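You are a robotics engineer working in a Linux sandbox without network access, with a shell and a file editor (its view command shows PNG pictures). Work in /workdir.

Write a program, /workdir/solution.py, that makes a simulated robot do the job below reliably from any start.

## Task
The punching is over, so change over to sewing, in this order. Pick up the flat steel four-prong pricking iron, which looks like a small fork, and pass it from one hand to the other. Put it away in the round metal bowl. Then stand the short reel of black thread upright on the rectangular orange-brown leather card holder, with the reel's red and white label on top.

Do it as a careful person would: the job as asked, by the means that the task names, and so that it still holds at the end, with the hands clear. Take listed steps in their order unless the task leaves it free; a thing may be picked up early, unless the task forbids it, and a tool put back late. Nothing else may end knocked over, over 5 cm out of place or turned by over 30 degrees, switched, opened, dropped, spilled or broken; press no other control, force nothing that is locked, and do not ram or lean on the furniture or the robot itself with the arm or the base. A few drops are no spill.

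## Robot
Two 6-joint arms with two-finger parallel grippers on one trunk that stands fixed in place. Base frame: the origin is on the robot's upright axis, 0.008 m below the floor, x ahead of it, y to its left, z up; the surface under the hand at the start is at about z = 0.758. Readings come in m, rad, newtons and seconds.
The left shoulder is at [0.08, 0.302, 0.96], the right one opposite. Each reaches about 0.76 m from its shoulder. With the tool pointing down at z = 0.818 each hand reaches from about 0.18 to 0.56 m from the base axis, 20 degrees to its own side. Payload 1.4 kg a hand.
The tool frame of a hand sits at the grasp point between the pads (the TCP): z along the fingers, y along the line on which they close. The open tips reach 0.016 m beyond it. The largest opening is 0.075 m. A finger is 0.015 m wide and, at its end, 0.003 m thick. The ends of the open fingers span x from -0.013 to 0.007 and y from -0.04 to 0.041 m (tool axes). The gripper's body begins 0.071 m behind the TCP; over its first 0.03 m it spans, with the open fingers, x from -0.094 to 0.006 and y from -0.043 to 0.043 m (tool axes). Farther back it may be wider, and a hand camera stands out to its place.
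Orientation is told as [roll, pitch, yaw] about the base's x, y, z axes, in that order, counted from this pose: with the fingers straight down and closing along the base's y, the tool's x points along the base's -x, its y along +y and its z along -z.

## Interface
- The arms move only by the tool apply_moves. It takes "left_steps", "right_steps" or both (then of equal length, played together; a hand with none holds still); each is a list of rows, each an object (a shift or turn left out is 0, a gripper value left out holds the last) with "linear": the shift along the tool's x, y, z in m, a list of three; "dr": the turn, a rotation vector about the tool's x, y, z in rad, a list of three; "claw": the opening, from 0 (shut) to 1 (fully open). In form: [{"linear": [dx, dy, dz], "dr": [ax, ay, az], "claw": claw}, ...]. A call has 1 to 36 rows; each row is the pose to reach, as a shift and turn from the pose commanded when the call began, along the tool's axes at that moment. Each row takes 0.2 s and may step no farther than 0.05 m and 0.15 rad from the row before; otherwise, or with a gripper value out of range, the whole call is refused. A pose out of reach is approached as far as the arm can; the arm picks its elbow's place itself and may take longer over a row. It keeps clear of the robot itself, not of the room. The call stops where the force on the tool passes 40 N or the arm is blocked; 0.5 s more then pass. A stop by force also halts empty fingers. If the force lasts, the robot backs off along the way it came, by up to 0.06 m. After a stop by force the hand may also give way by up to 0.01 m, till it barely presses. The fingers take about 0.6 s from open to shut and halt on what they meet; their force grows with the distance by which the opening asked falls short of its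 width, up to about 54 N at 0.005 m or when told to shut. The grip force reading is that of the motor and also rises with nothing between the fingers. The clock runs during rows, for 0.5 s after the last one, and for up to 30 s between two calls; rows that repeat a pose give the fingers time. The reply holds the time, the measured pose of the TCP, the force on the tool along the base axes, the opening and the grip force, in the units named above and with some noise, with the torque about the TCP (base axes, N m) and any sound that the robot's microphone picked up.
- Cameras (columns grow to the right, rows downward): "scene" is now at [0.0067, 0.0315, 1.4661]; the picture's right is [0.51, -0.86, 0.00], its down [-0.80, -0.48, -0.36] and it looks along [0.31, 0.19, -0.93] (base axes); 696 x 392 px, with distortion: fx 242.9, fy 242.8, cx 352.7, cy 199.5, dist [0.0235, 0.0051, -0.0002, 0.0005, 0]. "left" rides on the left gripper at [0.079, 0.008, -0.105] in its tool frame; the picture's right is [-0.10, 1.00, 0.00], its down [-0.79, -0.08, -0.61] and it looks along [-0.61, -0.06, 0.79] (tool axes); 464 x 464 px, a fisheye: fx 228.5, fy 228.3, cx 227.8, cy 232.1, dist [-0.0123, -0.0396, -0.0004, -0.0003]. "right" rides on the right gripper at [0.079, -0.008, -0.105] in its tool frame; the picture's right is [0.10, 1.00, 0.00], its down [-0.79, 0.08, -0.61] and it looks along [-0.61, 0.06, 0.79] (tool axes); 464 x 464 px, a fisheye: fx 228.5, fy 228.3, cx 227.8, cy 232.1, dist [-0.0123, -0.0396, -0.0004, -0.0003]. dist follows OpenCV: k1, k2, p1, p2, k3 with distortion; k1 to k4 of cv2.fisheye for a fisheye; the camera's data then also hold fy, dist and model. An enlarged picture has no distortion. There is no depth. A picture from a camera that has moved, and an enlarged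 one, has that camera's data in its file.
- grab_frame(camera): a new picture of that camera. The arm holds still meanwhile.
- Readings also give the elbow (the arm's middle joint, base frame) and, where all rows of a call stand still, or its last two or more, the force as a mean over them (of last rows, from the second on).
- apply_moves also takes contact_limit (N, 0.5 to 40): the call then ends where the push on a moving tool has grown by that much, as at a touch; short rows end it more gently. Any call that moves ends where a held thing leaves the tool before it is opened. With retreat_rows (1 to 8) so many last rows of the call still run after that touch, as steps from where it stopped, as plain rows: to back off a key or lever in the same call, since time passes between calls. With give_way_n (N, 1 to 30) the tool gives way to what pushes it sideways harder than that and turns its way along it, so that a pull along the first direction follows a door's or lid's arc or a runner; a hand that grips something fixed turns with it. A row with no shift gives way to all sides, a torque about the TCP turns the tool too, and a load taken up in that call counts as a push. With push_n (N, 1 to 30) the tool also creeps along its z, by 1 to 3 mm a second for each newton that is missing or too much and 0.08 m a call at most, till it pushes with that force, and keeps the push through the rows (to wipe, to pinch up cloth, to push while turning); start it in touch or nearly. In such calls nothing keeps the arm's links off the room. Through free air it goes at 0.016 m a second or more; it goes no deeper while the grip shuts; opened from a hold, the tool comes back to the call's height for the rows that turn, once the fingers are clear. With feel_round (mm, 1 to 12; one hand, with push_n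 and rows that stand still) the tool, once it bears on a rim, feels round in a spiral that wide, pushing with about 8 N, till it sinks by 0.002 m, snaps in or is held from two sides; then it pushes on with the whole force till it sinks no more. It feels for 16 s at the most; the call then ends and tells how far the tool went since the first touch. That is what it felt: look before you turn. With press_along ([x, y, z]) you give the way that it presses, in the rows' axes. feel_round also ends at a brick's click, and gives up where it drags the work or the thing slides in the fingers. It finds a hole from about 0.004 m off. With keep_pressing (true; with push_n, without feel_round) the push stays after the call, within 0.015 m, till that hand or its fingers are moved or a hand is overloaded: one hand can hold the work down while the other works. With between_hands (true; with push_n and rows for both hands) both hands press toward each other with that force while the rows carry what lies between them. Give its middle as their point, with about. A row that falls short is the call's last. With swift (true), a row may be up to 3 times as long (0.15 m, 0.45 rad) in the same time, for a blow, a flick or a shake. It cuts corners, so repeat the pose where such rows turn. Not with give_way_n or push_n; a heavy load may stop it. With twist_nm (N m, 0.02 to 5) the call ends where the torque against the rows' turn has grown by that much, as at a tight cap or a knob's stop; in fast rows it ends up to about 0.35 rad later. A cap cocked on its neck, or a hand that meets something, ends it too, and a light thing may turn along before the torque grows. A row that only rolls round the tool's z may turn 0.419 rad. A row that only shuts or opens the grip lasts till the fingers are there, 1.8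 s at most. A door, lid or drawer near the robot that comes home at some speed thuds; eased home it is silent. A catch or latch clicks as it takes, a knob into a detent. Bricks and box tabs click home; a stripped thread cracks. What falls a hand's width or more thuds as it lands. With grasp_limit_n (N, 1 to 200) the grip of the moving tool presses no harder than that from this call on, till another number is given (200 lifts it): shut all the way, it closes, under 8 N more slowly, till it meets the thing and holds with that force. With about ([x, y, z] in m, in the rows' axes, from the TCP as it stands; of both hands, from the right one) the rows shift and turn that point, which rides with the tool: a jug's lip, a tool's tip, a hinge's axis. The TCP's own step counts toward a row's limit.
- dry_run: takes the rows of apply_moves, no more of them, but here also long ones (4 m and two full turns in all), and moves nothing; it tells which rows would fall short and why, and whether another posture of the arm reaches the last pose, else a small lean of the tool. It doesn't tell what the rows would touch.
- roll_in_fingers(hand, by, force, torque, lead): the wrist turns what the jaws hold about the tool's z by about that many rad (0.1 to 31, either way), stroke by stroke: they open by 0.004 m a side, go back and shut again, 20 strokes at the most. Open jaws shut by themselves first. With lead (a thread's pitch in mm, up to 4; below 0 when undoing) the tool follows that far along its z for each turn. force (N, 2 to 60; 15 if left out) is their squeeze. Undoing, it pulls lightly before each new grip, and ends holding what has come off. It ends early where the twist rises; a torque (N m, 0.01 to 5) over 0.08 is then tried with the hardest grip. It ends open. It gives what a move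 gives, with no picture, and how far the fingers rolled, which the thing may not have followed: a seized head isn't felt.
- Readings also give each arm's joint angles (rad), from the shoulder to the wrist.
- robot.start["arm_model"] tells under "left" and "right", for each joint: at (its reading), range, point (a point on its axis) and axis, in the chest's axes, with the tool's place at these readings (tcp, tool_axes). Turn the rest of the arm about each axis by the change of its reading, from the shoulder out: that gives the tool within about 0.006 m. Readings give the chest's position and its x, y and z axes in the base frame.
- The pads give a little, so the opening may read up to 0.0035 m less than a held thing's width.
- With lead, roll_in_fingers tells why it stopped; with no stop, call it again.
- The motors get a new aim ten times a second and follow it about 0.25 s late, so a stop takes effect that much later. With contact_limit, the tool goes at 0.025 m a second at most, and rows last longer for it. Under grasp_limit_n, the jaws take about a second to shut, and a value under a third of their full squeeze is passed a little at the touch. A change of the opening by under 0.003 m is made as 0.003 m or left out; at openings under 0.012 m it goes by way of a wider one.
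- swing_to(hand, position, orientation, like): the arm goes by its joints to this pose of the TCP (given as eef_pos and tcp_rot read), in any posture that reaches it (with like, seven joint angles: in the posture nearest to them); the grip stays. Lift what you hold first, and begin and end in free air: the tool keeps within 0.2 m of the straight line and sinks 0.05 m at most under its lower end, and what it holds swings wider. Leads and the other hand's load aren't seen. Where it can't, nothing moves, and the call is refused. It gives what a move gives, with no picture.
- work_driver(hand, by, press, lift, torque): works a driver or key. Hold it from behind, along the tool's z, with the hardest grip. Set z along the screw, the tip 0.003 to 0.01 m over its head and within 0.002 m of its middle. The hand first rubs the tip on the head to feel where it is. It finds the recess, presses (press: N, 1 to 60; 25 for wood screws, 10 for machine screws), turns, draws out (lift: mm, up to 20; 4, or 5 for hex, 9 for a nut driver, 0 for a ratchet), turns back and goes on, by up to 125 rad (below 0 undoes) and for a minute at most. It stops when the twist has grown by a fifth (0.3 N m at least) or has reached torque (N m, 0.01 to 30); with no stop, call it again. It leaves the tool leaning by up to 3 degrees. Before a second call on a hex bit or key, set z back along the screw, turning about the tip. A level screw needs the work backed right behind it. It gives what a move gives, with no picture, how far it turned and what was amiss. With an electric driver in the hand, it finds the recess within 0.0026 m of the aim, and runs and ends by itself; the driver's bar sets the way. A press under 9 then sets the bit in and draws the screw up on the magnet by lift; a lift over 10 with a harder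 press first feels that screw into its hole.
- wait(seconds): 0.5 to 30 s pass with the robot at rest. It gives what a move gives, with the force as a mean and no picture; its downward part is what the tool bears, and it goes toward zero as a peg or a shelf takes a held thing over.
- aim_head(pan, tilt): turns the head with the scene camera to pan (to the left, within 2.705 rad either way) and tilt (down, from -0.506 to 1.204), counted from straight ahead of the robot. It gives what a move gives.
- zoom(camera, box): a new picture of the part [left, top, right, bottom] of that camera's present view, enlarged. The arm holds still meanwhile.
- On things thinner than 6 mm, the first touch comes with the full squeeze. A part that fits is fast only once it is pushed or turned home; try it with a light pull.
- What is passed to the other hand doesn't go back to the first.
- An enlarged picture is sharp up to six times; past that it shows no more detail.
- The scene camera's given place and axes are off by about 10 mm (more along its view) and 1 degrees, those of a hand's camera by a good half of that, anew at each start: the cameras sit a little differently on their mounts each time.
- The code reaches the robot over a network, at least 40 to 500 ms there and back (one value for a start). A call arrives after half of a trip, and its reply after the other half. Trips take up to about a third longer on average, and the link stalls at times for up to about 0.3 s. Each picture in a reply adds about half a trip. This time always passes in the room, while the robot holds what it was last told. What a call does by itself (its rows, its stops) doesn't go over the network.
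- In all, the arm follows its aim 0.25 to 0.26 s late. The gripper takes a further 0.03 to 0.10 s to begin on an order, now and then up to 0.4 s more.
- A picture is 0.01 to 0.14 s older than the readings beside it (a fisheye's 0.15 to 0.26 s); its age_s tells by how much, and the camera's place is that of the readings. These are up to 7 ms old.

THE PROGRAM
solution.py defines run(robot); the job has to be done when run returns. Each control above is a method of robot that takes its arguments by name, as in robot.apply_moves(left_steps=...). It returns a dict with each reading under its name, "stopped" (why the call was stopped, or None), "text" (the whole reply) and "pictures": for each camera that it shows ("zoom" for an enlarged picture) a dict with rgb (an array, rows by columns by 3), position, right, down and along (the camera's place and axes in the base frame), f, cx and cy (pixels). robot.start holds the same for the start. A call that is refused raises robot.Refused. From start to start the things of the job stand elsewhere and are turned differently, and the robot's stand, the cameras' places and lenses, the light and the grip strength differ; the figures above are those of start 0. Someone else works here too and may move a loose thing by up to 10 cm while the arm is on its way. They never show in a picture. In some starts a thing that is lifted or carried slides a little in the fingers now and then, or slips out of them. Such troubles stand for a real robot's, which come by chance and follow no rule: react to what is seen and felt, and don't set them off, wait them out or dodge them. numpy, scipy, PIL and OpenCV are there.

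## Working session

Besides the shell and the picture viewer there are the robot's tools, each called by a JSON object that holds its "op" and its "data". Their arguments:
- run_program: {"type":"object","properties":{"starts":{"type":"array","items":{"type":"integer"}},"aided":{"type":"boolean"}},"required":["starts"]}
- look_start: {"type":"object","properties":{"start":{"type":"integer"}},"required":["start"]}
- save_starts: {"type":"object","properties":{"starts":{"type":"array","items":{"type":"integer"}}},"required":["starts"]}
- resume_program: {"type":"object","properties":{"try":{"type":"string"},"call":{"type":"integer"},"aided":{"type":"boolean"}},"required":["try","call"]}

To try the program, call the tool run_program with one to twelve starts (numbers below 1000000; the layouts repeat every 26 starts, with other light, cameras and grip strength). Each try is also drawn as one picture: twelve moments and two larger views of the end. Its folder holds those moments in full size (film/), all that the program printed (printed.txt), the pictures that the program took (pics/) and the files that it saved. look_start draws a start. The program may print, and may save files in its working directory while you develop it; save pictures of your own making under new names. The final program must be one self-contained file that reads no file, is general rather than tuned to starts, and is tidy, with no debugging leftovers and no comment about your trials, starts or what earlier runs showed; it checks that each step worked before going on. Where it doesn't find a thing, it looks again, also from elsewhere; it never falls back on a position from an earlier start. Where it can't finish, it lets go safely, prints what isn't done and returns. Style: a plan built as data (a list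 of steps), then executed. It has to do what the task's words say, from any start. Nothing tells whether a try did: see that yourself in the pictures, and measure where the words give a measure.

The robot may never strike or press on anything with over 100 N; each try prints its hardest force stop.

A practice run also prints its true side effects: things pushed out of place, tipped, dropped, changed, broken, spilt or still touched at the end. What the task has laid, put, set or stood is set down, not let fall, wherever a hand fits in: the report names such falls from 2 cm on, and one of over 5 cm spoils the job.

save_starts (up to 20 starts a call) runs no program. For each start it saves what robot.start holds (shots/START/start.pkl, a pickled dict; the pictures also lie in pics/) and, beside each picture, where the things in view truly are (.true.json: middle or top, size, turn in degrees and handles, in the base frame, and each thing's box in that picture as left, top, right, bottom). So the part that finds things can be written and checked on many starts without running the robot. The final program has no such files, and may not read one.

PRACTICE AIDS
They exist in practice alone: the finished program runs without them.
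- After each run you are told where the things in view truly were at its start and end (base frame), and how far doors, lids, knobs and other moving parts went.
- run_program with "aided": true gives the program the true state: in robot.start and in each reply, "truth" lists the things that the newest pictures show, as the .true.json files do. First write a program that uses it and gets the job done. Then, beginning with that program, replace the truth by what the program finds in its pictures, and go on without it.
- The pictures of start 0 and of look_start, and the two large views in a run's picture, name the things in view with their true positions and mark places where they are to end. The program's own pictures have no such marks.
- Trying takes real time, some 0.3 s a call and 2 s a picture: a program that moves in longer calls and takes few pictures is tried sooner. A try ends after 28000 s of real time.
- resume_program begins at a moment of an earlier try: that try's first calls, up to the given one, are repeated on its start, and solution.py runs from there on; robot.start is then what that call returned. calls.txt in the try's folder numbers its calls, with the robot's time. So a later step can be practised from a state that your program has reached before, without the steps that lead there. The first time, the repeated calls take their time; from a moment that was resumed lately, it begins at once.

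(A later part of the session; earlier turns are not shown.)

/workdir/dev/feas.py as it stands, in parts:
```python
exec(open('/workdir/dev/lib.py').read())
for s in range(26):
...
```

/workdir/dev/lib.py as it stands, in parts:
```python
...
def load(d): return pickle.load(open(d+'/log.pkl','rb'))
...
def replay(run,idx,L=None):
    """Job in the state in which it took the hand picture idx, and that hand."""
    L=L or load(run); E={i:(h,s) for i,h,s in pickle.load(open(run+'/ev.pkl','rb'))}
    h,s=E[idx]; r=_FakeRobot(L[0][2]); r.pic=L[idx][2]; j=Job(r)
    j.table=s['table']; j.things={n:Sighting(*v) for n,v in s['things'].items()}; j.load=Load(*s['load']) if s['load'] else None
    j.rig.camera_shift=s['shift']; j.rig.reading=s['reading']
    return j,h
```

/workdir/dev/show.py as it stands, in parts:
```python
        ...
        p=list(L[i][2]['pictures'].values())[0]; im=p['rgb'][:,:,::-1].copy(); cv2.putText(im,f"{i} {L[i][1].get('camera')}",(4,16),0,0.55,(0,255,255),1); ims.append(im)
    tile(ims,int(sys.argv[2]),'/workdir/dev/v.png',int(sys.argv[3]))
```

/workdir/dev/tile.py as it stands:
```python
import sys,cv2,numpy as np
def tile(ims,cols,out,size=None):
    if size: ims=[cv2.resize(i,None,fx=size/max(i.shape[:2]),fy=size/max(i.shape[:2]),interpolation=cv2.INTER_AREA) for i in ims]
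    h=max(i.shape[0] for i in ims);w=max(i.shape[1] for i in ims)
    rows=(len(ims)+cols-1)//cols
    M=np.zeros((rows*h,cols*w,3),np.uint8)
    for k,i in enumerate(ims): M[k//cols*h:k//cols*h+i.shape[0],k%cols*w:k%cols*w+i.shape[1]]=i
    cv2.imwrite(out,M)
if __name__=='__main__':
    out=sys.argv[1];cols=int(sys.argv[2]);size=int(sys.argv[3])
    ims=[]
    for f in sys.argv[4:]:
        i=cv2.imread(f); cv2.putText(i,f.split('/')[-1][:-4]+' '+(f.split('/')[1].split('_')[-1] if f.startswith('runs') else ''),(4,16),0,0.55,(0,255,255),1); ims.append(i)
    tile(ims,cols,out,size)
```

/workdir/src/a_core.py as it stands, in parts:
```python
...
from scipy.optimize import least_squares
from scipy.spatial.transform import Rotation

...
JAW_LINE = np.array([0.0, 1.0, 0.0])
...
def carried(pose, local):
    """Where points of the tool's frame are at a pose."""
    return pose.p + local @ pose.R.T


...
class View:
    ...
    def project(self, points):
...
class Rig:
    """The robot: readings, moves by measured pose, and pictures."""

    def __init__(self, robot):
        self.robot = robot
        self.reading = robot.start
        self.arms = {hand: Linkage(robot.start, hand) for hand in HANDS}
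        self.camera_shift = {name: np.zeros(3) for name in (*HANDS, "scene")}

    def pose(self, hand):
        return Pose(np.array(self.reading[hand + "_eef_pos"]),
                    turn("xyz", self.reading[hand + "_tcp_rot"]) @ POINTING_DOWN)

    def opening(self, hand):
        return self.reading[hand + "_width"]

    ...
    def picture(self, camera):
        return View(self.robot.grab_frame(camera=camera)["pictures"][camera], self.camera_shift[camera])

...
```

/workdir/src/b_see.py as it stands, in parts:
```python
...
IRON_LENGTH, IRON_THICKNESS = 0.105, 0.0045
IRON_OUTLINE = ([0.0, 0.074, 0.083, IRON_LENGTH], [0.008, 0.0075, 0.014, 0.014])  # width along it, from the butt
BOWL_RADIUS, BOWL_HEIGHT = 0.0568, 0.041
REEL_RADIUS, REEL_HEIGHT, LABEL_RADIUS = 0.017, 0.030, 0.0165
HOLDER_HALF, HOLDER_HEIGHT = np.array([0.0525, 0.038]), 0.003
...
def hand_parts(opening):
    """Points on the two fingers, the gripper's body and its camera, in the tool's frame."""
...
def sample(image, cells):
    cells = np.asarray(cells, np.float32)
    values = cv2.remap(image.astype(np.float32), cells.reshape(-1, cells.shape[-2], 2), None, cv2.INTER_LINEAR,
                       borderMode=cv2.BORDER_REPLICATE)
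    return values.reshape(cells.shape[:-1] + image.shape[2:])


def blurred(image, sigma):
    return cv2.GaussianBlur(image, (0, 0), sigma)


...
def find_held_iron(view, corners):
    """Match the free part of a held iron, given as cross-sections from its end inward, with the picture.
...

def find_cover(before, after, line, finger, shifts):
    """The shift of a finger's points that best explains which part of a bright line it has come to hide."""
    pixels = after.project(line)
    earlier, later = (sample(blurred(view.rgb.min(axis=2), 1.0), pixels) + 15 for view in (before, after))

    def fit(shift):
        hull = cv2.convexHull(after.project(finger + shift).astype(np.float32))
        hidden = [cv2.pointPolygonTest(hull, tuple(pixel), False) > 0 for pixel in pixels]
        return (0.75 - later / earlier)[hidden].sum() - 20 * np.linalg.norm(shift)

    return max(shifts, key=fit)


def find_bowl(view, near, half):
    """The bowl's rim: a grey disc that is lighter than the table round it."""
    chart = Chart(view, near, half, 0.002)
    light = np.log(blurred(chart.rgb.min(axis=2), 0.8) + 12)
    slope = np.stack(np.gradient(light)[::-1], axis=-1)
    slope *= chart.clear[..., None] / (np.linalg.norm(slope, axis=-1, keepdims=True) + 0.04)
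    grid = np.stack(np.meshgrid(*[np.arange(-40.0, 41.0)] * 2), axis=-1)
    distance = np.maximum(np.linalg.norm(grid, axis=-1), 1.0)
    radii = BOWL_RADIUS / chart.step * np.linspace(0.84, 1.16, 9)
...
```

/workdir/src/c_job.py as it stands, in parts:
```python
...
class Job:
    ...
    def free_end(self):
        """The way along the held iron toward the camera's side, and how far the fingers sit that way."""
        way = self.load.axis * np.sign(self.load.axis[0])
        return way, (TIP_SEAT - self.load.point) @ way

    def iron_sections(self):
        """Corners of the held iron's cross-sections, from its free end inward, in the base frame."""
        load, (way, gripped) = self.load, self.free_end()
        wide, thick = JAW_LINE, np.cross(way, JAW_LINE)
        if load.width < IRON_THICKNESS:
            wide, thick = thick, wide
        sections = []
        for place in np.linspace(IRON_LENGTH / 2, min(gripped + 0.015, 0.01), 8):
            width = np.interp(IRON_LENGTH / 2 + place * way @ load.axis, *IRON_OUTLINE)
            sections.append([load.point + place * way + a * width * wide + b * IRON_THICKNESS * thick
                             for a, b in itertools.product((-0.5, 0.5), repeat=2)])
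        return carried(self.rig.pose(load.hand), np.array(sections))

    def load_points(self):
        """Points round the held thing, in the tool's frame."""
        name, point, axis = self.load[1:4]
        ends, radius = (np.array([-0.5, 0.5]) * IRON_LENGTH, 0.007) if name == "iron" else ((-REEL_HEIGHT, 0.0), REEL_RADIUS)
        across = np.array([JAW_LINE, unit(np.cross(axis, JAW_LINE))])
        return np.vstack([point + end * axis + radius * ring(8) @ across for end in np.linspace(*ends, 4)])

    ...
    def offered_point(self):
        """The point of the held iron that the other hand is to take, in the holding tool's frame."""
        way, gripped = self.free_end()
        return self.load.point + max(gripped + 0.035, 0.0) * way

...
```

```bash
cd /workdir && cat src/*.py dev/spy.py > solution.py && python -m pyflakes solution.py 2>&1 | head
```

```text
python3.13: No module named pyflakes
```

{"op": "run_program", "data": {"starts": [1,4,6,14,17,23], "aided": true}}

```text
start 1: the program ran to its end; ended at 164 s after 96 calls; force stops 0; side effects: none; picture: runs/009_start1/film.png
truly, at the start (base frame, m): four-prong pricking iron middle [0.319, -0.18, 0.749], turned 154.0 degrees; metal bowl top [0.443, 0.134, 0.748], turned -4.0 degrees; thread reel middle [0.357, -0.011, 0.761], turned -175.0 degrees; leather card holder middle [0.591, -0.065, 0.748], turned -100.0 degrees; metal bowl middle [0.443, 0.134, 0.767], turned -4.0 degrees
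truly, at the end (base frame, m): four-prong pricking iron middle [0.429, 0.142, 0.777], turned 158.0 degrees; metal bowl top [0.443, 0.134, 0.748], turned -5.0 degrees; thread reel middle [0.592, -0.067, 0.764], turned 160.0 degrees; leather card holder middle [0.591, -0.065, 0.748], turned -100.0 degrees; metal bowl middle [0.443, 0.134, 0.767], turned -5.0 degrees; double-sided tape roll middle [0.605, 0.486, 0.755], turned -83.0 degrees

start 4: the program ran to its end; ended at 218 s after 127 calls; force stops 6, the hardest at 44 N; side effects: bowl was pushed out of place; pricking iron is still touched; picture: runs/009_start4/film.png
truly, at the start (base frame, m): four-prong pricking iron middle [0.442, -0.168, 0.745], turned 77.0 degrees; metal bowl top [0.404, 0.186, 0.744], turned -97.0 degrees; thread reel middle [0.292, 0.127, 0.758], turned 66.0 degrees; leather card holder middle [0.511, 0.025, 0.744], turned 142.0 degrees; metal bowl middle [0.404, 0.186, 0.763], turned -97.0 degrees
truly, at the end (base frame, m): four-prong pricking iron middle [0.323, 0.021, 0.753], turned -47.0 degrees; metal bowl top [0.468, 0.169, 0.744], turned -98.0 degrees; thread reel middle [0.292, 0.127, 0.758], turned 66.0 degrees; leather card holder middle [0.511, 0.025, 0.744], turned 142.0 degrees; metal bowl middle [0.468, 0.169, 0.763], turned -98.0 degrees; tape backing scrap middle [0.691, -0.034, 0.743], its own corners [[0.675, -0.033, 0.743], [0.677, -0.041, 0.743], [0.706, -0.036, 0.743], [0.704, -0.029, 0.743]], 100% lying open; pencil middle [0.728, -0.02, 0.746], turned -174.0 degrees; mallet middle [0.687, -0.129, 0.749], turned -176.0 degrees
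Trying to put the iron in the bowl: the move was stopped (stopped in row 3 (left hand): the force on the tool passed its limit at 44 N (the readings are from after the stop); the commanded pose is now the measured one).
Trying to put the iron in the bowl: the move was stopped (stopped in row 4 (left hand): the force on the tool passed its limit at 42 N (the readings are from after the stop); the commanded pose is now the measured one).
Trying to put the iron in the bowl: the move was stopped (stopped in row 5 (left hand): the force on the tool passed its limit at 41 N (the readings are from after the stop); the commanded pose is now the measured one).
Trying to put the iron in the bowl: the move was stopped (stopped in row 6 (left hand): the force on the tool passed its limit at 42 N (the readings are from after the stop); the commanded pose is now the measured one).
Trying to put the iron in the bowl: the move was stopped (stopped in row 5 (left hand): the force on the tool passed its limit at 42 N (the readings are from after the stop); the commanded pose is now the measured one).
Trying to let go: the move was stopped (stopped in row 4 (left hand): the force on the tool passed its limit at 44 N (the readings are from after the stop); the commanded pose is now the measured one).
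Not done: find the things; pick up the pricking iron; pass the iron to the other hand; put the iron in the bowl; pick up the reel; stand the reel on the card holder; clear the hands and check the reel.

start 6: the program ran to its end; ended at 180 s after 107 calls; force stops 0; side effects: none; picture: runs/009_start6/film.png
truly, at the start (base frame, m): four-prong pricking iron middle [0.547, -0.276, 0.754], turned -21.0 degrees; metal bowl top [0.408, 0.135, 0.753], turned 129.0 degrees; thread reel middle [0.276, 0.04, 0.767], turned -117.0 degrees; leather card holder middle [0.468, -0.101, 0.753], turned 57.0 degrees; metal bowl middle [0.408, 0.135, 0.772], turned 129.0 degrees
truly, at the end (base frame, m): four-prong pricking iron middle [0.333, -0.044, 0.754], turned 45.0 degrees; metal bowl top [0.408, 0.136, 0.753], turned 131.0 degrees; thread reel middle [0.276, 0.04, 0.767], turned -117.0 degrees; leather card holder middle [0.468, -0.101, 0.753], turned 57.0 degrees; metal bowl middle [0.408, 0.136, 0.772], turned 131.0 degrees; tape backing scrap middle [0.724, -0.099, 0.752], its own corners [[0.708, -0.097, 0.752], [0.71, -0.106, 0.752], [0.738, -0.101, 0.752], [0.737, -0.094, 0.752]], 100% lying open; pencil middle [0.761, -0.086, 0.755], turned -176.0 degrees; mallet middle [0.717, -0.194, 0.758], turned -178.0 degrees
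Trying to pass the iron to the other hand: the left hand does not get its fingers round the iron.
Trying to pass the iron to the other hand: the left hand does not see the offered iron.
Trying to pass the iron to the other hand: the left hand does not see the offered iron.
Trying to pass the iron to the other hand: the left hand does not see the offered iron.
Trying to pass the iron to the other hand: the left hand does not see the offered iron.
Trying to let go: the move was stopped (stopped in row 8 (right hand): the held thing left the tool; the commanded pose is now the measured one).
Not done: find the things; pick up the pricking iron; pass the iron to the other hand; put the iron in the bowl; pick up the reel; stand the reel on the card holder; clear the hands and check the reel.

start 14: the program ran to its end; ended at 326 s after 229 calls; force stops 0; side effects: none; picture: runs/009_start14/film.png
truly, at the start (base frame, m): four-prong pricking iron middle [0.452, -0.146, 0.742], turned 21.0 degrees; metal bowl top [0.509, 0.039, 0.741], turned 121.0 degrees; thread reel middle [0.372, -0.061, 0.755], turned 42.0 degrees; leather card holder middle [0.652, 0.03, 0.741], turned 159.0 degrees; metal bowl middle [0.509, 0.039, 0.761], turned 121.0 degrees
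truly, at the end (base frame, m): four-prong pricking iron middle [0.329, 0.011, 0.742], turned 48.0 degrees; metal bowl top [0.509, 0.039, 0.741], turned 121.0 degrees; thread reel middle [0.372, -0.061, 0.755], turned 42.0 degrees; leather card holder middle [0.652, 0.03, 0.741], turned 159.0 degrees
Trying to pass the iron to the other hand: the left hand does not get its fingers round the iron.
Trying to pass the iron to the other hand: the left hand does not get its fingers round the iron.
Trying to pass the iron to the other hand: the left hand does not get its fingers round the iron.
Trying to pass the iron to the other hand: the left hand does not get its fingers round the iron.
Trying to pass the iron to the other hand: the left hand does not see the offered iron.
Not done: find the things; pick up the pricking iron; pass the iron to the other hand; put the iron in the bowl; pick up the reel; stand the reel on the card holder; clear the hands and check the reel.

start 17: the program ran to its end; ended at 308 s after 169 calls; force stops 0; side effects: none; picture: runs/009_start17/film.png
truly, at the start (base frame, m): four-prong pricking iron middle [0.408, -0.188, 0.746], turned -47.0 degrees; metal bowl top [0.419, 0.157, 0.745], turned -176.0 degrees; thread reel middle [0.522, 0.106, 0.758], turned -173.0 degrees; leather card holder middle [0.569, -0.021, 0.745], turned 167.0 degrees; metal bowl middle [0.419, 0.157, 0.764], turned -176.0 degrees
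truly, at the end (base frame, m): four-prong pricking iron middle [0.369, -0.054, 0.746], turned 39.0 degrees; metal bowl top [0.419, 0.157, 0.745], turned -176.0 degrees; thread reel middle [0.522, 0.106, 0.758], turned -173.0 degrees; leather card holder middle [0.569, -0.021, 0.745], turned 167.0 degrees; metal bowl middle [0.419, 0.157, 0.764], turned -176.0 degrees
Trying to pass the iron to the other hand: the left hand does not get its fingers round the iron.
Trying to pass the iron to the other hand: the left hand does not get its fingers round the iron.
Trying to pass the iron to the other hand: the left hand does not get its fingers round the iron.
Trying to pass the iron to the other hand: the left hand does not get its fingers round the iron.
Trying to pass the iron to the other hand: the left hand does not get its fingers round the iron.
Not done: find the things; pick up the pricking iron; pass the iron to the other hand; put the iron in the bowl; pick up the reel; stand the reel on the card holder; clear the hands and check the reel.

start 23: the program ran to its end; ended at 170 s after 114 calls; force stops 0; side effects: none; picture: runs/009_start23/film.png
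truly, at the start (base frame, m): four-prong pricking iron middle [0.396, -0.15, 0.759], turned 133.0 degrees; metal bowl top [0.395, 0.076, 0.758], turned -20.0 degrees; thread reel middle [0.485, -0.082, 0.771], turned 107.0 degrees; leather card holder middle [0.604, -0.14, 0.758], turned 115.0 degrees; metal bowl middle [0.395, 0.076, 0.777], turned -20.0 degrees
truly, at the end (base frame, m): four-prong pricking iron middle [0.381, 0.085, 0.787], turned -36.0 degrees; metal bowl top [0.395, 0.077, 0.758], turned -20.0 degrees; thread reel middle [0.601, -0.144, 0.774], turned 107.0 degrees; leather card holder middle [0.604, -0.14, 0.758], turned 115.0 degrees; metal bowl middle [0.395, 0.077, 0.777], turned -20.0 degrees
```

```bash
cd /workdir && for s in 1 23 4; do echo "#### $s"; cut -c1-250 runs/009_start$s/trace.txt | head -64; done
```

```text
#### 1
[0] == calibrate_cameras 0.0
[4] {left: [-4.1, -0.6, 17.8], right: [-2.5, -3.0, 8.7]}
[4] == find_things 4.9
[9] survey {iron: ([-11.6, 3.1, 8.5], 0.99), bowl: ([-10.8, -0.4, 8.0], 0.81), reel: ([-8.5, 1.9, 9.0], 1.0), holder: ([-14.6, 1.8, 9.0], 1.0)}
[9] == pick_iron 10.9
[12] glance right iron (at, [320.0, -175.5, 750.9], local, [-2.6, 11.3, 100.5], score, 0.98) (err, [1.0, 4.5, -0.1])
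[15] glance right iron (at, [321.1, -176.7, 746.2], local, [11.6, -2.4, 46.6], score, 0.97) (err, [2.1, 3.3, -4.8])
[20] touch True [332.8, -181.3, 761.3] [-0.7, 0.4, 6.7]
[22] grip right 0.0 -> 0.0051 59.2
[25]   held ([4.6, -2.4, 1.6], 0.94)
[25] load w [0.0749, 0.0051] (believe, [324.1, -175.4, 828.9], -26, 0, local, [10.6, -0.0, 12.1]) (true, iron, [0.323, -0.179, 0.827], 154.0, 0, [0.824, 0.829], 25)
[25]   end w [0.0749, 0.0051] (believe, [324.1, -175.4, 828.9], -26, 0, local, [10.6, -0.0, 12.1]) (true, iron, [0.323, -0.179, 0.827], 154.0, 0, [0.824, 0.829], 25)
[25] == pass_iron 40.5
[29]   held ([-0.5, -0.2, -0.5], 0.92)
[29] load w [0.0402, 0.0051] (believe, [434.9, -101.2, 843.0], 0, 1, local, [11.1, -0.0, 12.3]) (true, iron, [0.434, -0.103, 0.842], 179.0, 39, [0.834, 0.849], 29)
[31]   held ([-1.5, -9.3, 11.7], 0.99)
[31] offset [1.2, -15.0, -1.2] seat [28.9, -26.8, 74.0] giver [445.6, -109.2, 852.8]
[34]   held ([-0.7, -0.9, -0.1], 0.97)
[34] offset [2.1, -15.5, -0.7] seat [14.0, -1.9, 40.3] giver [445.6, -109.2, 852.8]
[37]   held ([-0.7, -0.9, -0.9], 0.96)
[38] offset [1.4, -15.5, 3.6] seat [-4.6, 0.4, 7.2] giver [445.6, -109.2, 852.8]
[39] grip left 0.0 -> 0.0035 59.1
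[43]   held ([-0.5, -1.0, -0.1], 0.95)
[43] load w [0.0035, 0.0261] (believe, [435.0, -116.0, 852.9], 0, 0, local, [-24.1, 0.0, 18.1]) (true, iron, [0.434, -0.103, 0.842], -178.0, 42, [0.834, 0.85], 43)
[43]   end w [0.0035, 0.0261] (believe, [435.0, -116.0, 852.9], 0, 0, local, [-24.1, 0.0, 18.1]) (true, iron, [0.434, -0.103, 0.842], -178.0, 42, [0.834, 0.85], 43)
[43] == stow_iron 75.3
[45] glance left bowl (at, [444.7, 126.7, 790.9], local, [-37.2, 3.9, 74.7], score, 0.76) (err, [1.7, -7.3, 2.9])
[48] glance left bowl (at, [444.1, 127.1, 789.1], local, [-26.3, -0.2, 48.9], score, 0.76) (err, [1.1, -6.9, 1.1])
[51] glance left bowl (at, [443.5, 127.8, 788.3], local, [-32.5, -0.4, 27.6], score, 0.73) (err, [0.5, -6.2, 0.3])
[57] glance left bowl (at, [444.4, 126.4, 790.1], local, [-33.8, -1.9, 64.1], score, 0.77) (err, [1.4, -7.6, 2.1])
[57] == pick_reel 98.7
[62] survey {reel: ([-5.6, 1.6, 3.1], 1.0), holder: ([-10.2, 1.3, 3.1], 1.0)}
[65] glance right reel (at, [355.4, -1.3, 787.4], local, [15.5, 4.6, 71.3], score, 1.0) (err, [-1.6, 9.7, 11.4])
[69] glance right reel (at, [356.7, -0.3, 783.3], local, [15.3, -0.4, 35.2], score, 1.0) (err, [-0.3, 10.7, 7.3])
[72] glance right reel (at, [357.5, 0.5, 780.2], local, [-0.9, -0.8, 4.0], score, 1.0) (err, [0.5, 11.5, 4.2])
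[73] grip right 0.0 -> 0.0324 26.7
[76] load w [0.0749, 0.0324] (believe, [356.0, -1.4, 846.1], -135, 90, local, [0.6, -0.0, 0.9]) (true, reel, [0.357, -0.011, 0.826], -176.0, 0, [0.811, 0.841], 76)
[76]   end w [0.0749, 0.0324] (believe, [356.0, -1.4, 846.1], -135, 90, local, [0.6, -0.0, 0.9]) (true, reel, [0.357, -0.011, 0.826], -176.0, 0, [0.811, 0.841], 76)
[76] == stand_reel 130.1
[78] glance right holder (at, [593.8, -59.2, 756.0], local, [38.1, -4.3, 93.3], score, 1.0) (err, [2.8, 5.8, 7.0])
[81]   approach off [0.1, 0.8, -4.2]
[82] glance right holder (at, [593.4, -59.1, 753.2], local, [21.9, -0.5, 55.7], score, 1.0) (err, [2.4, 5.9, 4.2])
[84] glance right holder (at, [593.8, -58.2, 752.7], local, [21.1, 1.4, 43.7], score, 1.0) (err, [2.8, 6.8, 3.7])
[85]   approach off [-0.3, -0.7, -7.5]
[87] touch True [591.1, -60.1, 785.9] [1.3, 1.2, 5.1]
[91] glance right reel MISS 
[91] == check_reel 155.8
[96] survey {reel: ([-5.6, 0.7, 0.7], 1.0), holder: ([-10.8, 1.3, 3.7], 0.74)}
#### 23
[0] == calibrate_cameras 0.0
[7] {left: [2.5, 1.3, 2.7], right: [-4.9, 3.4, 4.0]}
[7] == find_things 8.6
[12] survey {iron: ([7.7, 6.4, -1.5], 0.98), bowl: ([9.1, 11.9, -2.0], 0.82), reel: ([13.6, 7.4, -1.0], 1.0), holder: ([13.1, 6.3, -1.0], 1.0)}
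[12] == pick_iron 13.8
[15] glance right iron (at, [394.3, -154.7, 753.0], local, [35.4, 11.8, 99.0], score, 0.98) (err, [-1.7, -4.7, -8.0])
[18] glance right iron (at, [396.3, -153.9, 752.0], local, [34.1, -0.4, 43.7], score, 0.97) (err, [0.3, -3.9, -9.0])
[23] touch True [373.7, -131.3, 770.6] [-1.1, -0.1, 6.3]
[25] grip right 0.0 -> 0.0062 54.6
[28]   held ([-1.3, 2.8, 0.4], 0.9)
[28] load w [0.0751, 0.0062] (believe, [394.2, -156.8, 837.2], -45, 0, local, [31.4, -0.0, 13.4]) (true, iron, [0.393, -0.154, 0.839], 133.0, 2, [0.837, 0.842], 28)
[28]   end w [0.0751, 0.0062] (believe, [394.2, -156.8, 837.2], -45, 0, local, [31.4, -0.0, 13.4]) (true, iron, [0.393, -0.154, 0.839], 133.0, 2, [0.837, 0.842], 28)
[28] == pass_iron 41.4
[33]   held ([0.5, -1.1, -1.0], 0.9)
[33] load w [0.04, 0.0062] (believe, [336.9, -47.8, 844.9], -180, 0, local, [30.9, -0.0, 13.5]) (true, iron, [0.331, -0.041, 0.844], -3.0, 41, [0.833, 0.855], 33)
[35]   held ([12.0, 3.4, 10.3], 0.9)
[35] offset [-14.8, -5.6, -3.2] seat [15.0, -5.3, 72.8] giver [367.9, -56.3, 855.4]
[38]   held ([-2.5, -2.0, -1.5], 0.87)
[38] offset [-11.4, -5.9, -2.0] seat [17.8, 0.4, 39.8] giver [367.9, -56.3, 855.4]
[41]   held ([0.3, -0.5, 2.1], 0.78)
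[42] offset [-3.3, -4.3, -23.7] seat [5.9, 0.6, -19.2] giver [367.9, -56.3, 855.4]
[44]   approach off [0.1, -16.2, -12.8]
[45]   held ([-6.8, -13.7, -8.1], 0.66)
[46] offset [6.2, -8.4, -4.1] seat [-2.4, -3.3, 3.9] giver [368.1, -56.2, 855.4]
[47] grip left 0.0 -> 0.0038 55.0
[51]   held ([9.2, 2.0, 22.8], 0.67)
[51] load w [0.0035, 0.0259] (believe, [329.1, -52.8, 852.0], 180, -1, local, [-6.2, 0.0, 5.8]) (true, iron, [0.33, -0.041, 0.844], 1.0, 41, [0.837, 0.85], 51)
[51]   end w [0.0035, 0.0259] (believe, [329.1, -52.8, 852.0], 180, -1, local, [-6.2, 0.0, 5.8]) (true, iron, [0.33, -0.041, 0.844], 1.0, 41, [0.837, 0.85], 51)
[51] == stow_iron 79.7
[53] glance left bowl (at, [398.4, 71.8, 799.1], local, [-11.6, -15.4, 65.0], score, 0.75) (err, [3.4, -4.2, 1.1])
[57] glance left bowl (at, [395.5, 67.9, 798.5], local, [-9.5, -4.6, 31.8], score, 0.72) (err, [0.5, -8.1, 0.5])
[59] glance left bowl (at, [394.9, 68.0, 798.0], local, [-11.9, 0.1, 18.4], score, 0.69) (err, [-0.1, -8.0, -0.0])
[65] glance left bowl (at, [396.9, 69.2, 800.5], local, [-12.9, 2.9, 58.7], score, 0.74) (err, [1.9, -7.8, 2.5])
[65] == pick_reel 100.2
[70] survey {reel: ([10.6, 7.7, 3.5], 1.0), holder: ([9.3, 7.1, 3.5], 1.0)}
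[73] glance right reel (at, [485.5, -89.8, 783.0], local, [48.6, -5.1, 76.5], score, 1.0) (err, [0.5, -7.8, -3.0])
[76] glance right reel (at, [507.0, -156.6, 782.0], local, [22.5, -68.5, 28.6], score, 1.0) (err, [5.0, -4.6, -4.0])
[80] glance right reel (at, [503.3, -159.1, 782.0], local, [37.7, -4.7, 68.5], score, 1.0) (err, [1.3, -7.1, -4.0])
[84] glance right reel (at, [503.8, -157.5, 779.8], local, [13.3, 1.6, 34.6], score, 1.0) (err, [1.8, -5.5, -6.2])
[87] glance right reel (at, [507.1, -154.0, 777.8], local, [-6.7, 2.6, 4.0], score, 1.0) (err, [5.1, -2.0, -8.2])
[88] grip right 0.0 -> 0.0324 26.5
[91] load w [0.0751, 0.0324] (believe, [509.1, -156.5, 844.1], 137, 90, local, [-7.5, 0.0, 4.5]) (true, reel, [0.502, -0.155, 0.838], 109.0, 0, [0.823, 0.853], 91)
[91]   end w [0.0751, 0.0324] (believe, [509.1, -156.5, 844.1], 137, 90, local, [-7.5, 0.0, 4.5]) (true, reel, [0.502, -0.155, 0.838], 109.0, 0, [0.823, 0.853], 91)
[91] == stand_reel 137.9
[94] glance right holder (at, [602.8, -149.1, 757.0], local, [47.9, -13.1, 83.9], score, 1.0) (err, [-1.2, -9.1, -2.0])
[97] glance right holder (at, [603.9, -146.9, 753.5], local, [17.4, 2.3, 58.7], score, 1.0) (err, [-0.1, -6.9, -5.5])
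[101] glance right holder (at, [603.9, -145.7, 752.5], local, [9.1, 1.2, 42.6], score, 1.0) (err, [-0.1, -5.7, -6.5])
[105] touch True [599.5, -147.3, 780.9] [-1.5, -0.4, 4.7]
[109] glance right reel (at, [606.1, -146.2, 785.6], local, [25.4, -1.1, 72.9], score, 1.0) (err, [5.1, -2.2, -3.4])
[109] == check_reel 164.1
[114] survey {reel: ([18.1, 5.5, -3.4], 1.0), holder: ([12.2, 6.3, -0.4], 0.7)}
#### 4
[0] == calibrate_cameras 0.0
[4] {left: [-2.8, -2.2, -2.6], right: [1.8, 0.6, 2.7]}
[4] == find_things 4.8
[9] survey {iron: ([-24.6, -5.5, 12.5], 0.98), bowl: ([-18.1, -13.4, 12.0], 0.79), reel: ([-13.7, -8.2, 12.0], 1.0), holder: ([-23.8, -11.8, 13.0], 1.0)}
[9] == pick_iron 10.7
[12] glance right iron (at, [445.0, -165.1, 743.6], local, [14.2, -24.8, 108.7], score, 0.98) (err, [3.0, 2.9, -3.4])
[14] glance right iron (at, [445.4, -163.9, 741.5], local, [33.3, 0.6, 95.7], score, 0.98) (err, [3.4, 4.1, -5.5])
[17] glance right iron (at, [444.2, -163.8, 742.3], local, [33.6, 1.5, 40.5], score, 0.94) (err, [2.2, 4.2, -4.7])
[22] touch True [451.2, -131.1, 759.5] [0.2, -0.5, 4.7]
[24] grip right 0.0 -> 0.0058 54.9
[27]   held ([0.9, 3.8, 0.8], 0.93)
[27] load w [0.0749, 0.0058] (believe, [445.9, -162.3, 828.1], -102, 0, local, [31.7, 0.0, 12.9]) (true, iron, [0.444, -0.168, 0.826], 77.0, 1, [0.823, 0.829], 27)
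[27]   end w [0.0749, 0.0058] (believe, [445.9, -162.3, 828.1], -102, 0, local, [31.7, 0.0, 12.9]) (true, iron, [0.444, -0.168, 0.826], 77.0, 1, [0.823, 0.829], 27)
[27] == pass_iron 42.9
[31]   held ([-1.0, -0.2, -0.5], 0.88)
[31] load w [0.04, 0.0058] (believe, [336.4, 0.0, 835.6], -180, -1, local, [32.7, 0.0, 13.1]) (true, iron, [0.334, -0.004, 0.836], 0.0, 40, [0.829, 0.843], 31)
[33]   held ([8.9, 0.8, 10.3], 0.9)
[33] offset [-11.1, -7.4, -2.8] seat [18.0, -7.0, 74.8] giver [369.0, -8.4, 846.1]
[36]   held ([-2.1, -1.4, -1.7], 0.91)
[36] offset [-8.3, -7.0, -1.8] seat [17.4, -0.3, 41.4] giver [369.0, -8.4, 846.1]
[39]   held ([-0.7, -1.4, -0.3], 0.8)
[40] offset [0.2, -6.2, -17.2] seat [5.6, -0.1, -12.4] giver [369.0, -8.4, 846.1]
[42]   approach off [0.9, -10.7, -7.8]
[43]   held ([-2.3, -4.4, -2.4], 0.74)
[44] offset [-0.2, -7.9, -4.9] seat [-8.2, -0.8, 3.0] giver [369.0, -8.4, 846.1]
[45] grip left 0.0 -> 0.0036 55.3
[49]   held ([25.9, 34.1, 26.8], 0.81)
[49] load w [0.0036, 0.0259] (believe, [360.5, 31.6, 872.5], -180, -1, local, [-53.2, 0.0, -23.4]) (true, iron, [0.334, -0.003, 0.836], 0.0, 40, [0.829, 0.842], 49)
[49]   end w [0.0036, 0.0259] (believe, [360.5, 31.6, 872.5], -180, -1, local, [-53.2, 0.0, -23.4]) (true, iron, [0.334, -0.003, 0.836], 0.0, 40, [0.829, 0.842], 49)
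[49] == stow_iron 82.4
[51] glance left bowl (at, [402.8, 182.3, 782.7], local, [-57.3, 18.0, 54.4], score, 0.79) (err, [-1.2, -3.7, -1.3])
[58] glance left bowl (at, [401.8, 183.4, 768.9], local, [-52.1, 0.4, 21.0], score, 0.44) (err, [-5.2, -2.6, -51.1])
[61] STOPPED stopped in row 3 (left hand): the force on the tool passed its limit at 44 N (the readings are from after the stop); the commanded pose is now the measured one
[61] TEXT [stops so far: 1, the hardest at 44 N]
[61] SETBACK the move was stopped (stopped in row 3 (left hand): the force on the tool passed its limit at 44 N (the readings are from after the stop); the commanded pose is now the measured one)
[61]   end w [0.0036, 0.0259] (believe, [394.3, 185.4, 797.6], 161, 15, local, [-53.2, 0.0, -23.4]) (true, iron, [0.356, 0.2, 0.77], -18.0, 90, [0.749, 0.79], 58)
[62] TEXT [stops so far: 1, the hardest at 44 N]
[62] == find_things 105.7
[62]   end w [0.0036, 0.0259] (believe, [398.3, 184.0, 798.4], 161, 14, local, [-53.2, 0.0, -23.4]) (true, iron, [0.356, 0.2, 0.77], -18.0, 90, [0.749, 0.79], 58)
[62] == pick_iron 105.7
[62]   end w [0.0036, 0.0259] (believe, [398.3, 184.0, 798.4], 161, 14, local, [-53.2, 0.0, -23.4]) (true, iron, [0.356, 0.2, 0.77], -18.0, 90, [0.749, 0.79], 58)
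[62] == pass_iron 105.7
[62]   end w [0.0036, 0.0259] (believe, [398.3, 184.0, 798.4], 161, 14, local, [-53.2, 0.0, -23.4]) (true, iron, [0.356, 0.2, 0.77], -18.0, 90, [0.749, 0.79], 58)
[62] == stow_iron 105.7
[63] TEXT [stops so far: 1, the hardest at 44 N]
[64] glance left bowl MISS 
[65] TEXT [stops so far: 1, the hardest at 44 N]
[66] glance left bowl (at, [431.6, 174.3, 784.7], local, [-76.2, 0.6, 96.4], score, 0.76) (err, [-2.4, -3.7, 0.7])
[67] TEXT [stops so far: 1, the hardest at 44 N]
[68] glance left bowl (at, [434.0, 175.1, 781.9], local, [-51.5, 2.1, 45.6], score, 0.76) (err, [0.0, -2.9, -2.1])
[69] TEXT [stops so far: 1, the hardest at 44 N]
[70] TEXT [stops so far: 1, the hardest at 44 N]
[71] glance left bowl (at, [420.7, 179.8, 778.8], local, [-39.5, 0.1, 5.2], score, 0.42) (err, [-7.3, -0.2, -49.2])
[72] TEXT [stops so far: 1, the hardest at 44 N]
[73] TEXT [stops so far: 1, the hardest at 44 N]
[74] TEXT [stops so far: 1, the hardest at 44 N]
[75] TEXT [stops so far: 1, the hardest at 44 N]
[76] TEXT [stops so far: 1, the hardest at 44 N]
[77] TEXT [stops so far: 1, the hardest at 44 N]
[78] STOPPED stopped in row 4 (left hand): the force on the tool passed its limit at 42 N (the readings are from after the stop); the commanded pose is now the measured one
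[78] TEXT [stops so far: 2, the hardest at 44 N]
[78] SETBACK the move was stopped (stopped in row 4 (left hand): the force on the tool passed its limit at 42 N (the readings are from after the stop); the commanded pose is now the measured one)
[78]   end w [0.0036, 0.0259] (believe, [421.6, 178.0, 803.7], 161, 12, local, [-53.2, 0.0, -23.4]) (true, iron, [0.39, 0.191, 0.767], -17.0, 90, [0.756, 0.778], 71)
[79] TEXT [stops so far: 2, the hardest at 44 N]
```

View /workdir/runs/009_start4/film.png

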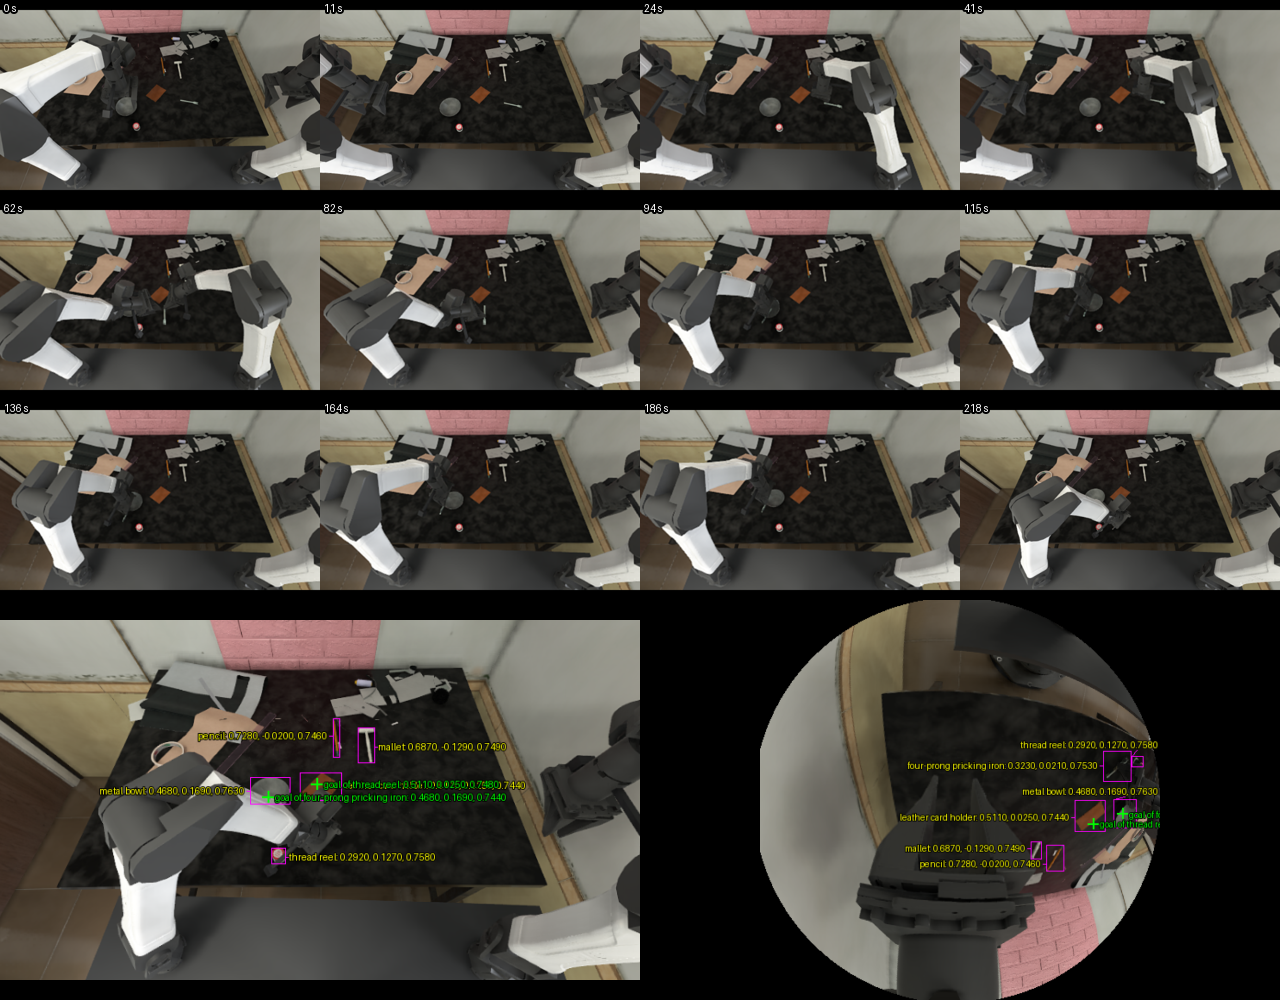

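```bash
cd /workdir && cat > dev/crop.py <<'EOF'
# crop.py cols x0 y0 x1 y1 scale run:idx,idx ...
import pickle,cv2,numpy as np,sys
sys.path.insert(0,'/workdir/dev')
from tile import tile
cols,x0,y0,x1,y1=map(int,sys.argv[1:6]); sc=float(sys.argv[6]); ims=[]
for a in sys.argv[7:]:
    r,ii=a.split(':'); L=pickle.load(open(f'/workdir/runs/{r}/log.pkl','rb'))
    for i in map(int,ii.split(',')):
        p=list(L[i][2]['pictures'].values())[0]; im=cv2.resize(p['rgb'][y0:y1,x0:x1,::-1],None,fx=sc,fy=sc,interpolation=cv2.INTER_CUBIC)
        cv2.putText(im,f"{r.split('start')[1]}:{i} {L[i][1].get('camera')}",(4,16),0,0.5,(0,255,255),1); ims.append(im)
tile(ims,cols,'/workdir/dev/v.png')
EOF
grep -h -E "held|offset|SETB" runs/009_start6/trace.txt | cut -c1-120 | head -24;  grep -h -E "held|offset|SETB" runs/009_start17/trace.txt | cut -c1-120 | head -14
python dev/crop.py 7 150 30 320 310 1.55 009_start4:32,33,36,39,40,44,49 009_start23:34,35,38,41,42,46,51
```

```text
[26]   held ([3.1, -0.6, 1.6], 0.88)
[30]   held ([-0.4, 0.5, 0.2], 0.87)
[32]   held ([1.8, -2.6, 5.5], 0.88)
[32] offset [-2.4, -5.8, -0.6] seat [30.5, -6.5, 81.1] giver [405.0, -11.3, 851.2]
[35]   held ([3.7, 3.6, 0.8], 0.87)
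[35] offset [-7.0, -4.2, -2.1] seat [9.6, 2.0, 37.6] giver [405.0, -11.3, 851.2]
[38]   held ([3.2, 5.2, 1.0], 0.74)
[39] offset [-3.7, -0.1, -24.1] seat [-0.3, 4.0, -19.6] giver [405.0, -11.3, 851.2]
[42]   held ([7.5, 24.3, -9.9], 0.71)
[43] offset [-16.8, 23.7, -30.4] seat [-26.3, 22.7, -23.7] giver [405.0, -11.3, 851.2]
[52]   held ([0.0, 9.1, -15.6], 0.68)
[53] offset [-26.5, 44.5, -11.3] seat [-24.4, 24.0, -5.7] giver [404.4, -10.0, 850.6]
[61] SETBACK the left hand does not get its fingers round the iron
[69]   held ([16.3, -7.6, 4.2], 0.65)
[71]   held MISS
[71] SETBACK the left hand does not see the offered iron
[79]   held ([-13.1, 26.8, 14.8], 0.66)
[81]   held MISS
[81] SETBACK the left hand does not see the offered iron
[89]   held ([-13.9, 28.9, 16.1], 0.66)
[91]   held MISS
[91] SETBACK the left hand does not see the offered iron
[99]   held ([-15.1, 29.5, 15.2], 0.67)
[101]   held MISS
[25]   held ([2.3, -1.9, 0.5], 0.93)
[29]   held ([0.0, 0.4, 0.3], 0.88)
[31]   held ([6.2, 9.8, -6.0], 0.91)
[31] offset [-7.1, 10.9, -0.6] seat [21.4, 3.2, 76.7] giver [369.6, -11.0, 849.6]
[34]   held ([7.0, 5.4, 4.6], 0.86)
[34] offset [-16.6, 10.8, -4.0] seat [4.7, 0.5, 35.6] giver [369.6, -11.0, 849.6]
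[37]   held ([-4.1, -5.3, -3.4], 0.78)
[38] offset [-14.1, 9.1, 12.2] seat [-0.5, -3.5, 19.4] giver [369.6, -11.0, 849.6]
[41]   held ([2.2, 2.6, 2.2], 0.8)
[42] offset [-7.9, 10.5, -11.9] seat [3.5, 1.4, -21.0] giver [369.6, -11.0, 849.6]
[45]   held ([-3.8, -6.9, -5.5], 0.73)
[46] offset [-3.1, 9.9, -1.0] seat [-8.2, -0.3, -6.8] giver [369.6, -11.0, 849.6]
[46] SETBACK the left hand does not get its fingers round the iron
[54]   held ([0.0, 0.4, 0.3], 0.88)
```

View /workdir/dev/v.png

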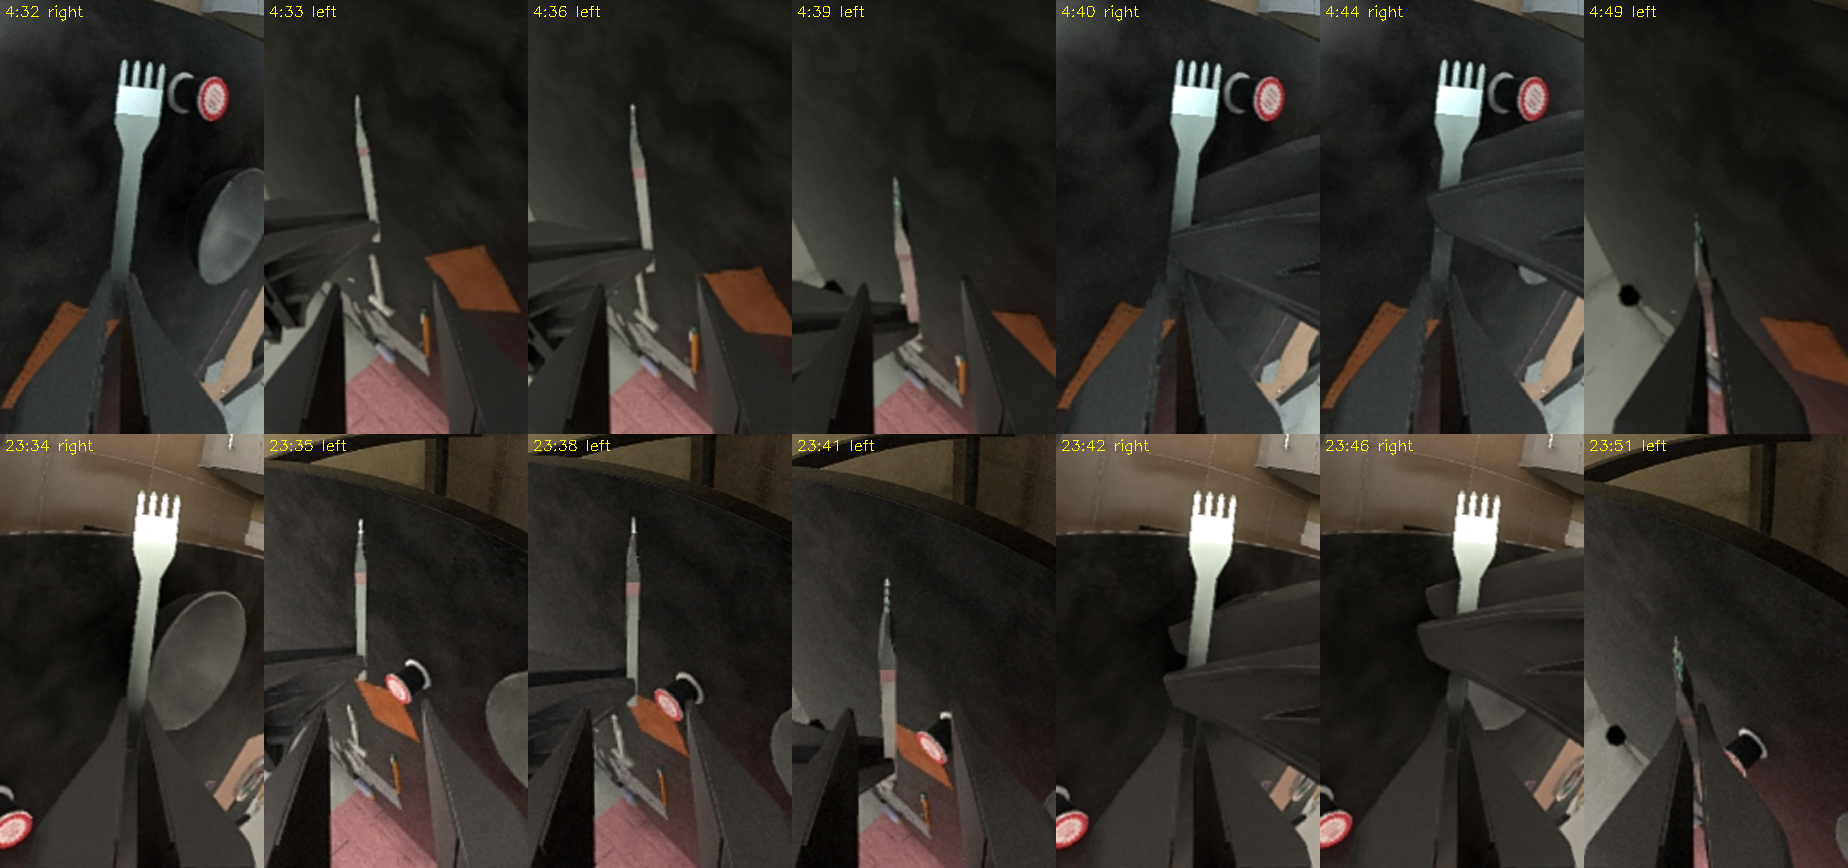

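```bash
cd /workdir && python - <<'EOF'
s=open('src/b_see.py').read()
a=s.index('def find_cover('); b=s.index('def find_bowl(')
s=s[:a]+'''def find_cover(before, after, face, finger, shifts):
    """The shift of a finger's points that best explains which points of a bright face it has come to hide."""
    pixels = after.project(face)
    earlier, later = (sample(blurred(view.rgb.min(axis=2), 1.0), pixels) + 15 for view in (before, after))
    dimmed = np.clip((0.8 - later / earlier) / 0.15, -1, 1)

    def fit(shift):
        sides = ConvexHull(after.project(finger + shift)).equations
        inside = -(pixels @ sides[:, :2].T + sides[:, 2]).max(axis=1)
        return np.mean(dimmed * np.clip(0.5 + inside / 2, 0, 1)) - 40 * shift @ shift

    return max(shifts, key=fit)


'''+s[b:]
s=s.replace('''  # width along it, from the butt
''','''  # width along it, from the butt
IRON_PROFILE = ([0.0, 0.087, 0.096, IRON_LENGTH], [IRON_THICKNESS, IRON_THICKNESS, 0.002, 0.001])  # and thickness
''')
open('src/b_see.py','w').write(s)
s=open('src/a_core.py').read()
s=s.replace('from scipy.spatial.transform','from scipy.spatial import ConvexHull\nfrom scipy.spatial.transform')
open('src/a_core.py','w').write(s)
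s=open('src/c_job.py').read()
a=s.index('    def iron_sections('); b=s.index('    def load_points(')
s=s[:a]+'''    def iron_sections(self):
        """Corners of the cross-sections of the iron, held by its edges, from its free end inward."""
        load, (way, gripped), sections = self.load, self.free_end(), []
        for place in np.linspace(IRON_LENGTH / 2, gripped + 0.015, 9):
            along = IRON_LENGTH / 2 + place * way @ load.axis
            wide = np.interp(along, *IRON_OUTLINE) * JAW_LINE
            thick = np.interp(along, *IRON_PROFILE) * np.cross(way, JAW_LINE)
            sections.append([load.point + place * way + a * wide + b * thick
                             for a, b in itertools.product((-0.5, 0.5), repeat=2)])
        return carried(self.rig.pose(load.hand), np.array(sections))

'''+s[b:]
open('src/c_job.py','w').write(s)
EOF
cat > dev/x.py <<'EOF'
exec(open('/workdir/dev/lib.py').read())
ims=[]
for st,(u,*ii) in {1:(30,31,34,38),4:(32,33,36,40,44),23:(34,35,38,42,46),17:(30,31,34,38,42,46),6:(31,32,35,39),14:(None,)}.items():
  if u is None: continue
  run=f'runs/009_start{st}'; L=load(run); j,h=replay(run,u,L); before=j.rig.picture(h); offset=np.zeros(3)
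  for i in ii:
    j,h=replay(run,i,L); v=j.rig.picture(h); take=j.rig.pose('left'); give=j.rig.pose('right')
    if h=='left':
        r=find_held_iron(v,j.iron_sections()+offset); print(st,i,(offset+r.point)@take.R*1e3,round(r.score,2)); offset=offset+take.R[:,1]*(r.point@take.R[:,1]); continue
    way,gr=j.free_end(); t=time.time()
    face=np.array([j.load.point+s*way+a*JAW_LINE-IRON_THICKNESS/2*np.cross(way,JAW_LINE) for s in np.arange(gr+.012,min(gr+.072,IRON_LENGTH/2-.002),.001) for a in(-.0025,0,.0025)])
    fing=carried(take,hand_parts(j.rig.opening('left'))[0])-offset
    g=np.arange(-.024,.0241,.0015); shifts=np.array(list(itertools.product(g,g)))@take.R[:,[0,2]].T
    sh=find_cover(before,v,carried(give,face),fing,shifts)
    print(st,i,'cover',-sh@take.R*1e3,'seat',(carried(give,j.offered_point())+offset-sh-take.p)@take.R*1e3,round(time.time()-t,2))
    im=cv2.resize(v.rgb[...,::-1],None,fx=3,fy=3); im=(255*(im/255)**.7).astype(np.uint8)
    hull=cv2.convexHull((v.project(fing+sh)*3+1).round().astype(np.int32)); cv2.polylines(im,[hull],True,(0,255,0),1)
    for q in v.project(carried(give,face))[::4]: cv2.circle(im,tuple((q*3+1).round().astype(int)),0,(0,0,255),-1)
    cv2.putText(im,f'{st}:{i}',(604,216),0,.5,(0,255,255)); ims.append(im[200:700,600:960])
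tile(ims,5,'dev/v.png')
EOF
python dev/x.py
```

```text
1 31 [  1.2 -15.   -1.2] 0.99
1 34 [  2.3 -15.4   1.1] 0.98
1 38 cover [-1.5  0.  -4.5] seat [-7.4  0.4 -0.9] 0.1
4 33 [-1.4 -7.9 -0.6] 0.96
4 36 [ 1.5 -7.5  0.4] 0.95
4 40 cover [-0. -0. -0.] seat [ 5.4 -1.3  4.8] 0.1
4 44 cover [-0.   0.  -1.5] seat [-8.  -0.3  6.4] 0.1
23 35 [ 0.4 -4.5 -0.2] 0.95
23 38 [ 1.  -4.4  0.3] 0.92
23 42 cover [-1.5  0.  -0. ] seat [7.7 0.5 4.5] 0.1
23 46 cover [ 3.  0. -9.] seat [-5.6  0.8 -1. ] 0.1
17 31 [-2.3 11.   0.4] 0.96
17 34 [-6.3 10.3 -2. ] 0.94
17 38 cover [4.5 0.  6. ] seat [18.1 -2.2 13.2] 0.1
17 42 cover [-9.  0. -0.] seat [ 2.3  1.3 -9.2] 0.1
17 46 cover [-4.5 -0.   6. ] seat [-9.7  0.1  0.2] 0.1
6 32 [-0.9 -5.9 -0.4] 0.94
6 35 [-4.6 -4.6 -1.4] 0.92
6 39 cover [-0.  0. -0.] seat [ 3.4 -0.6  4.4] 0.1
```

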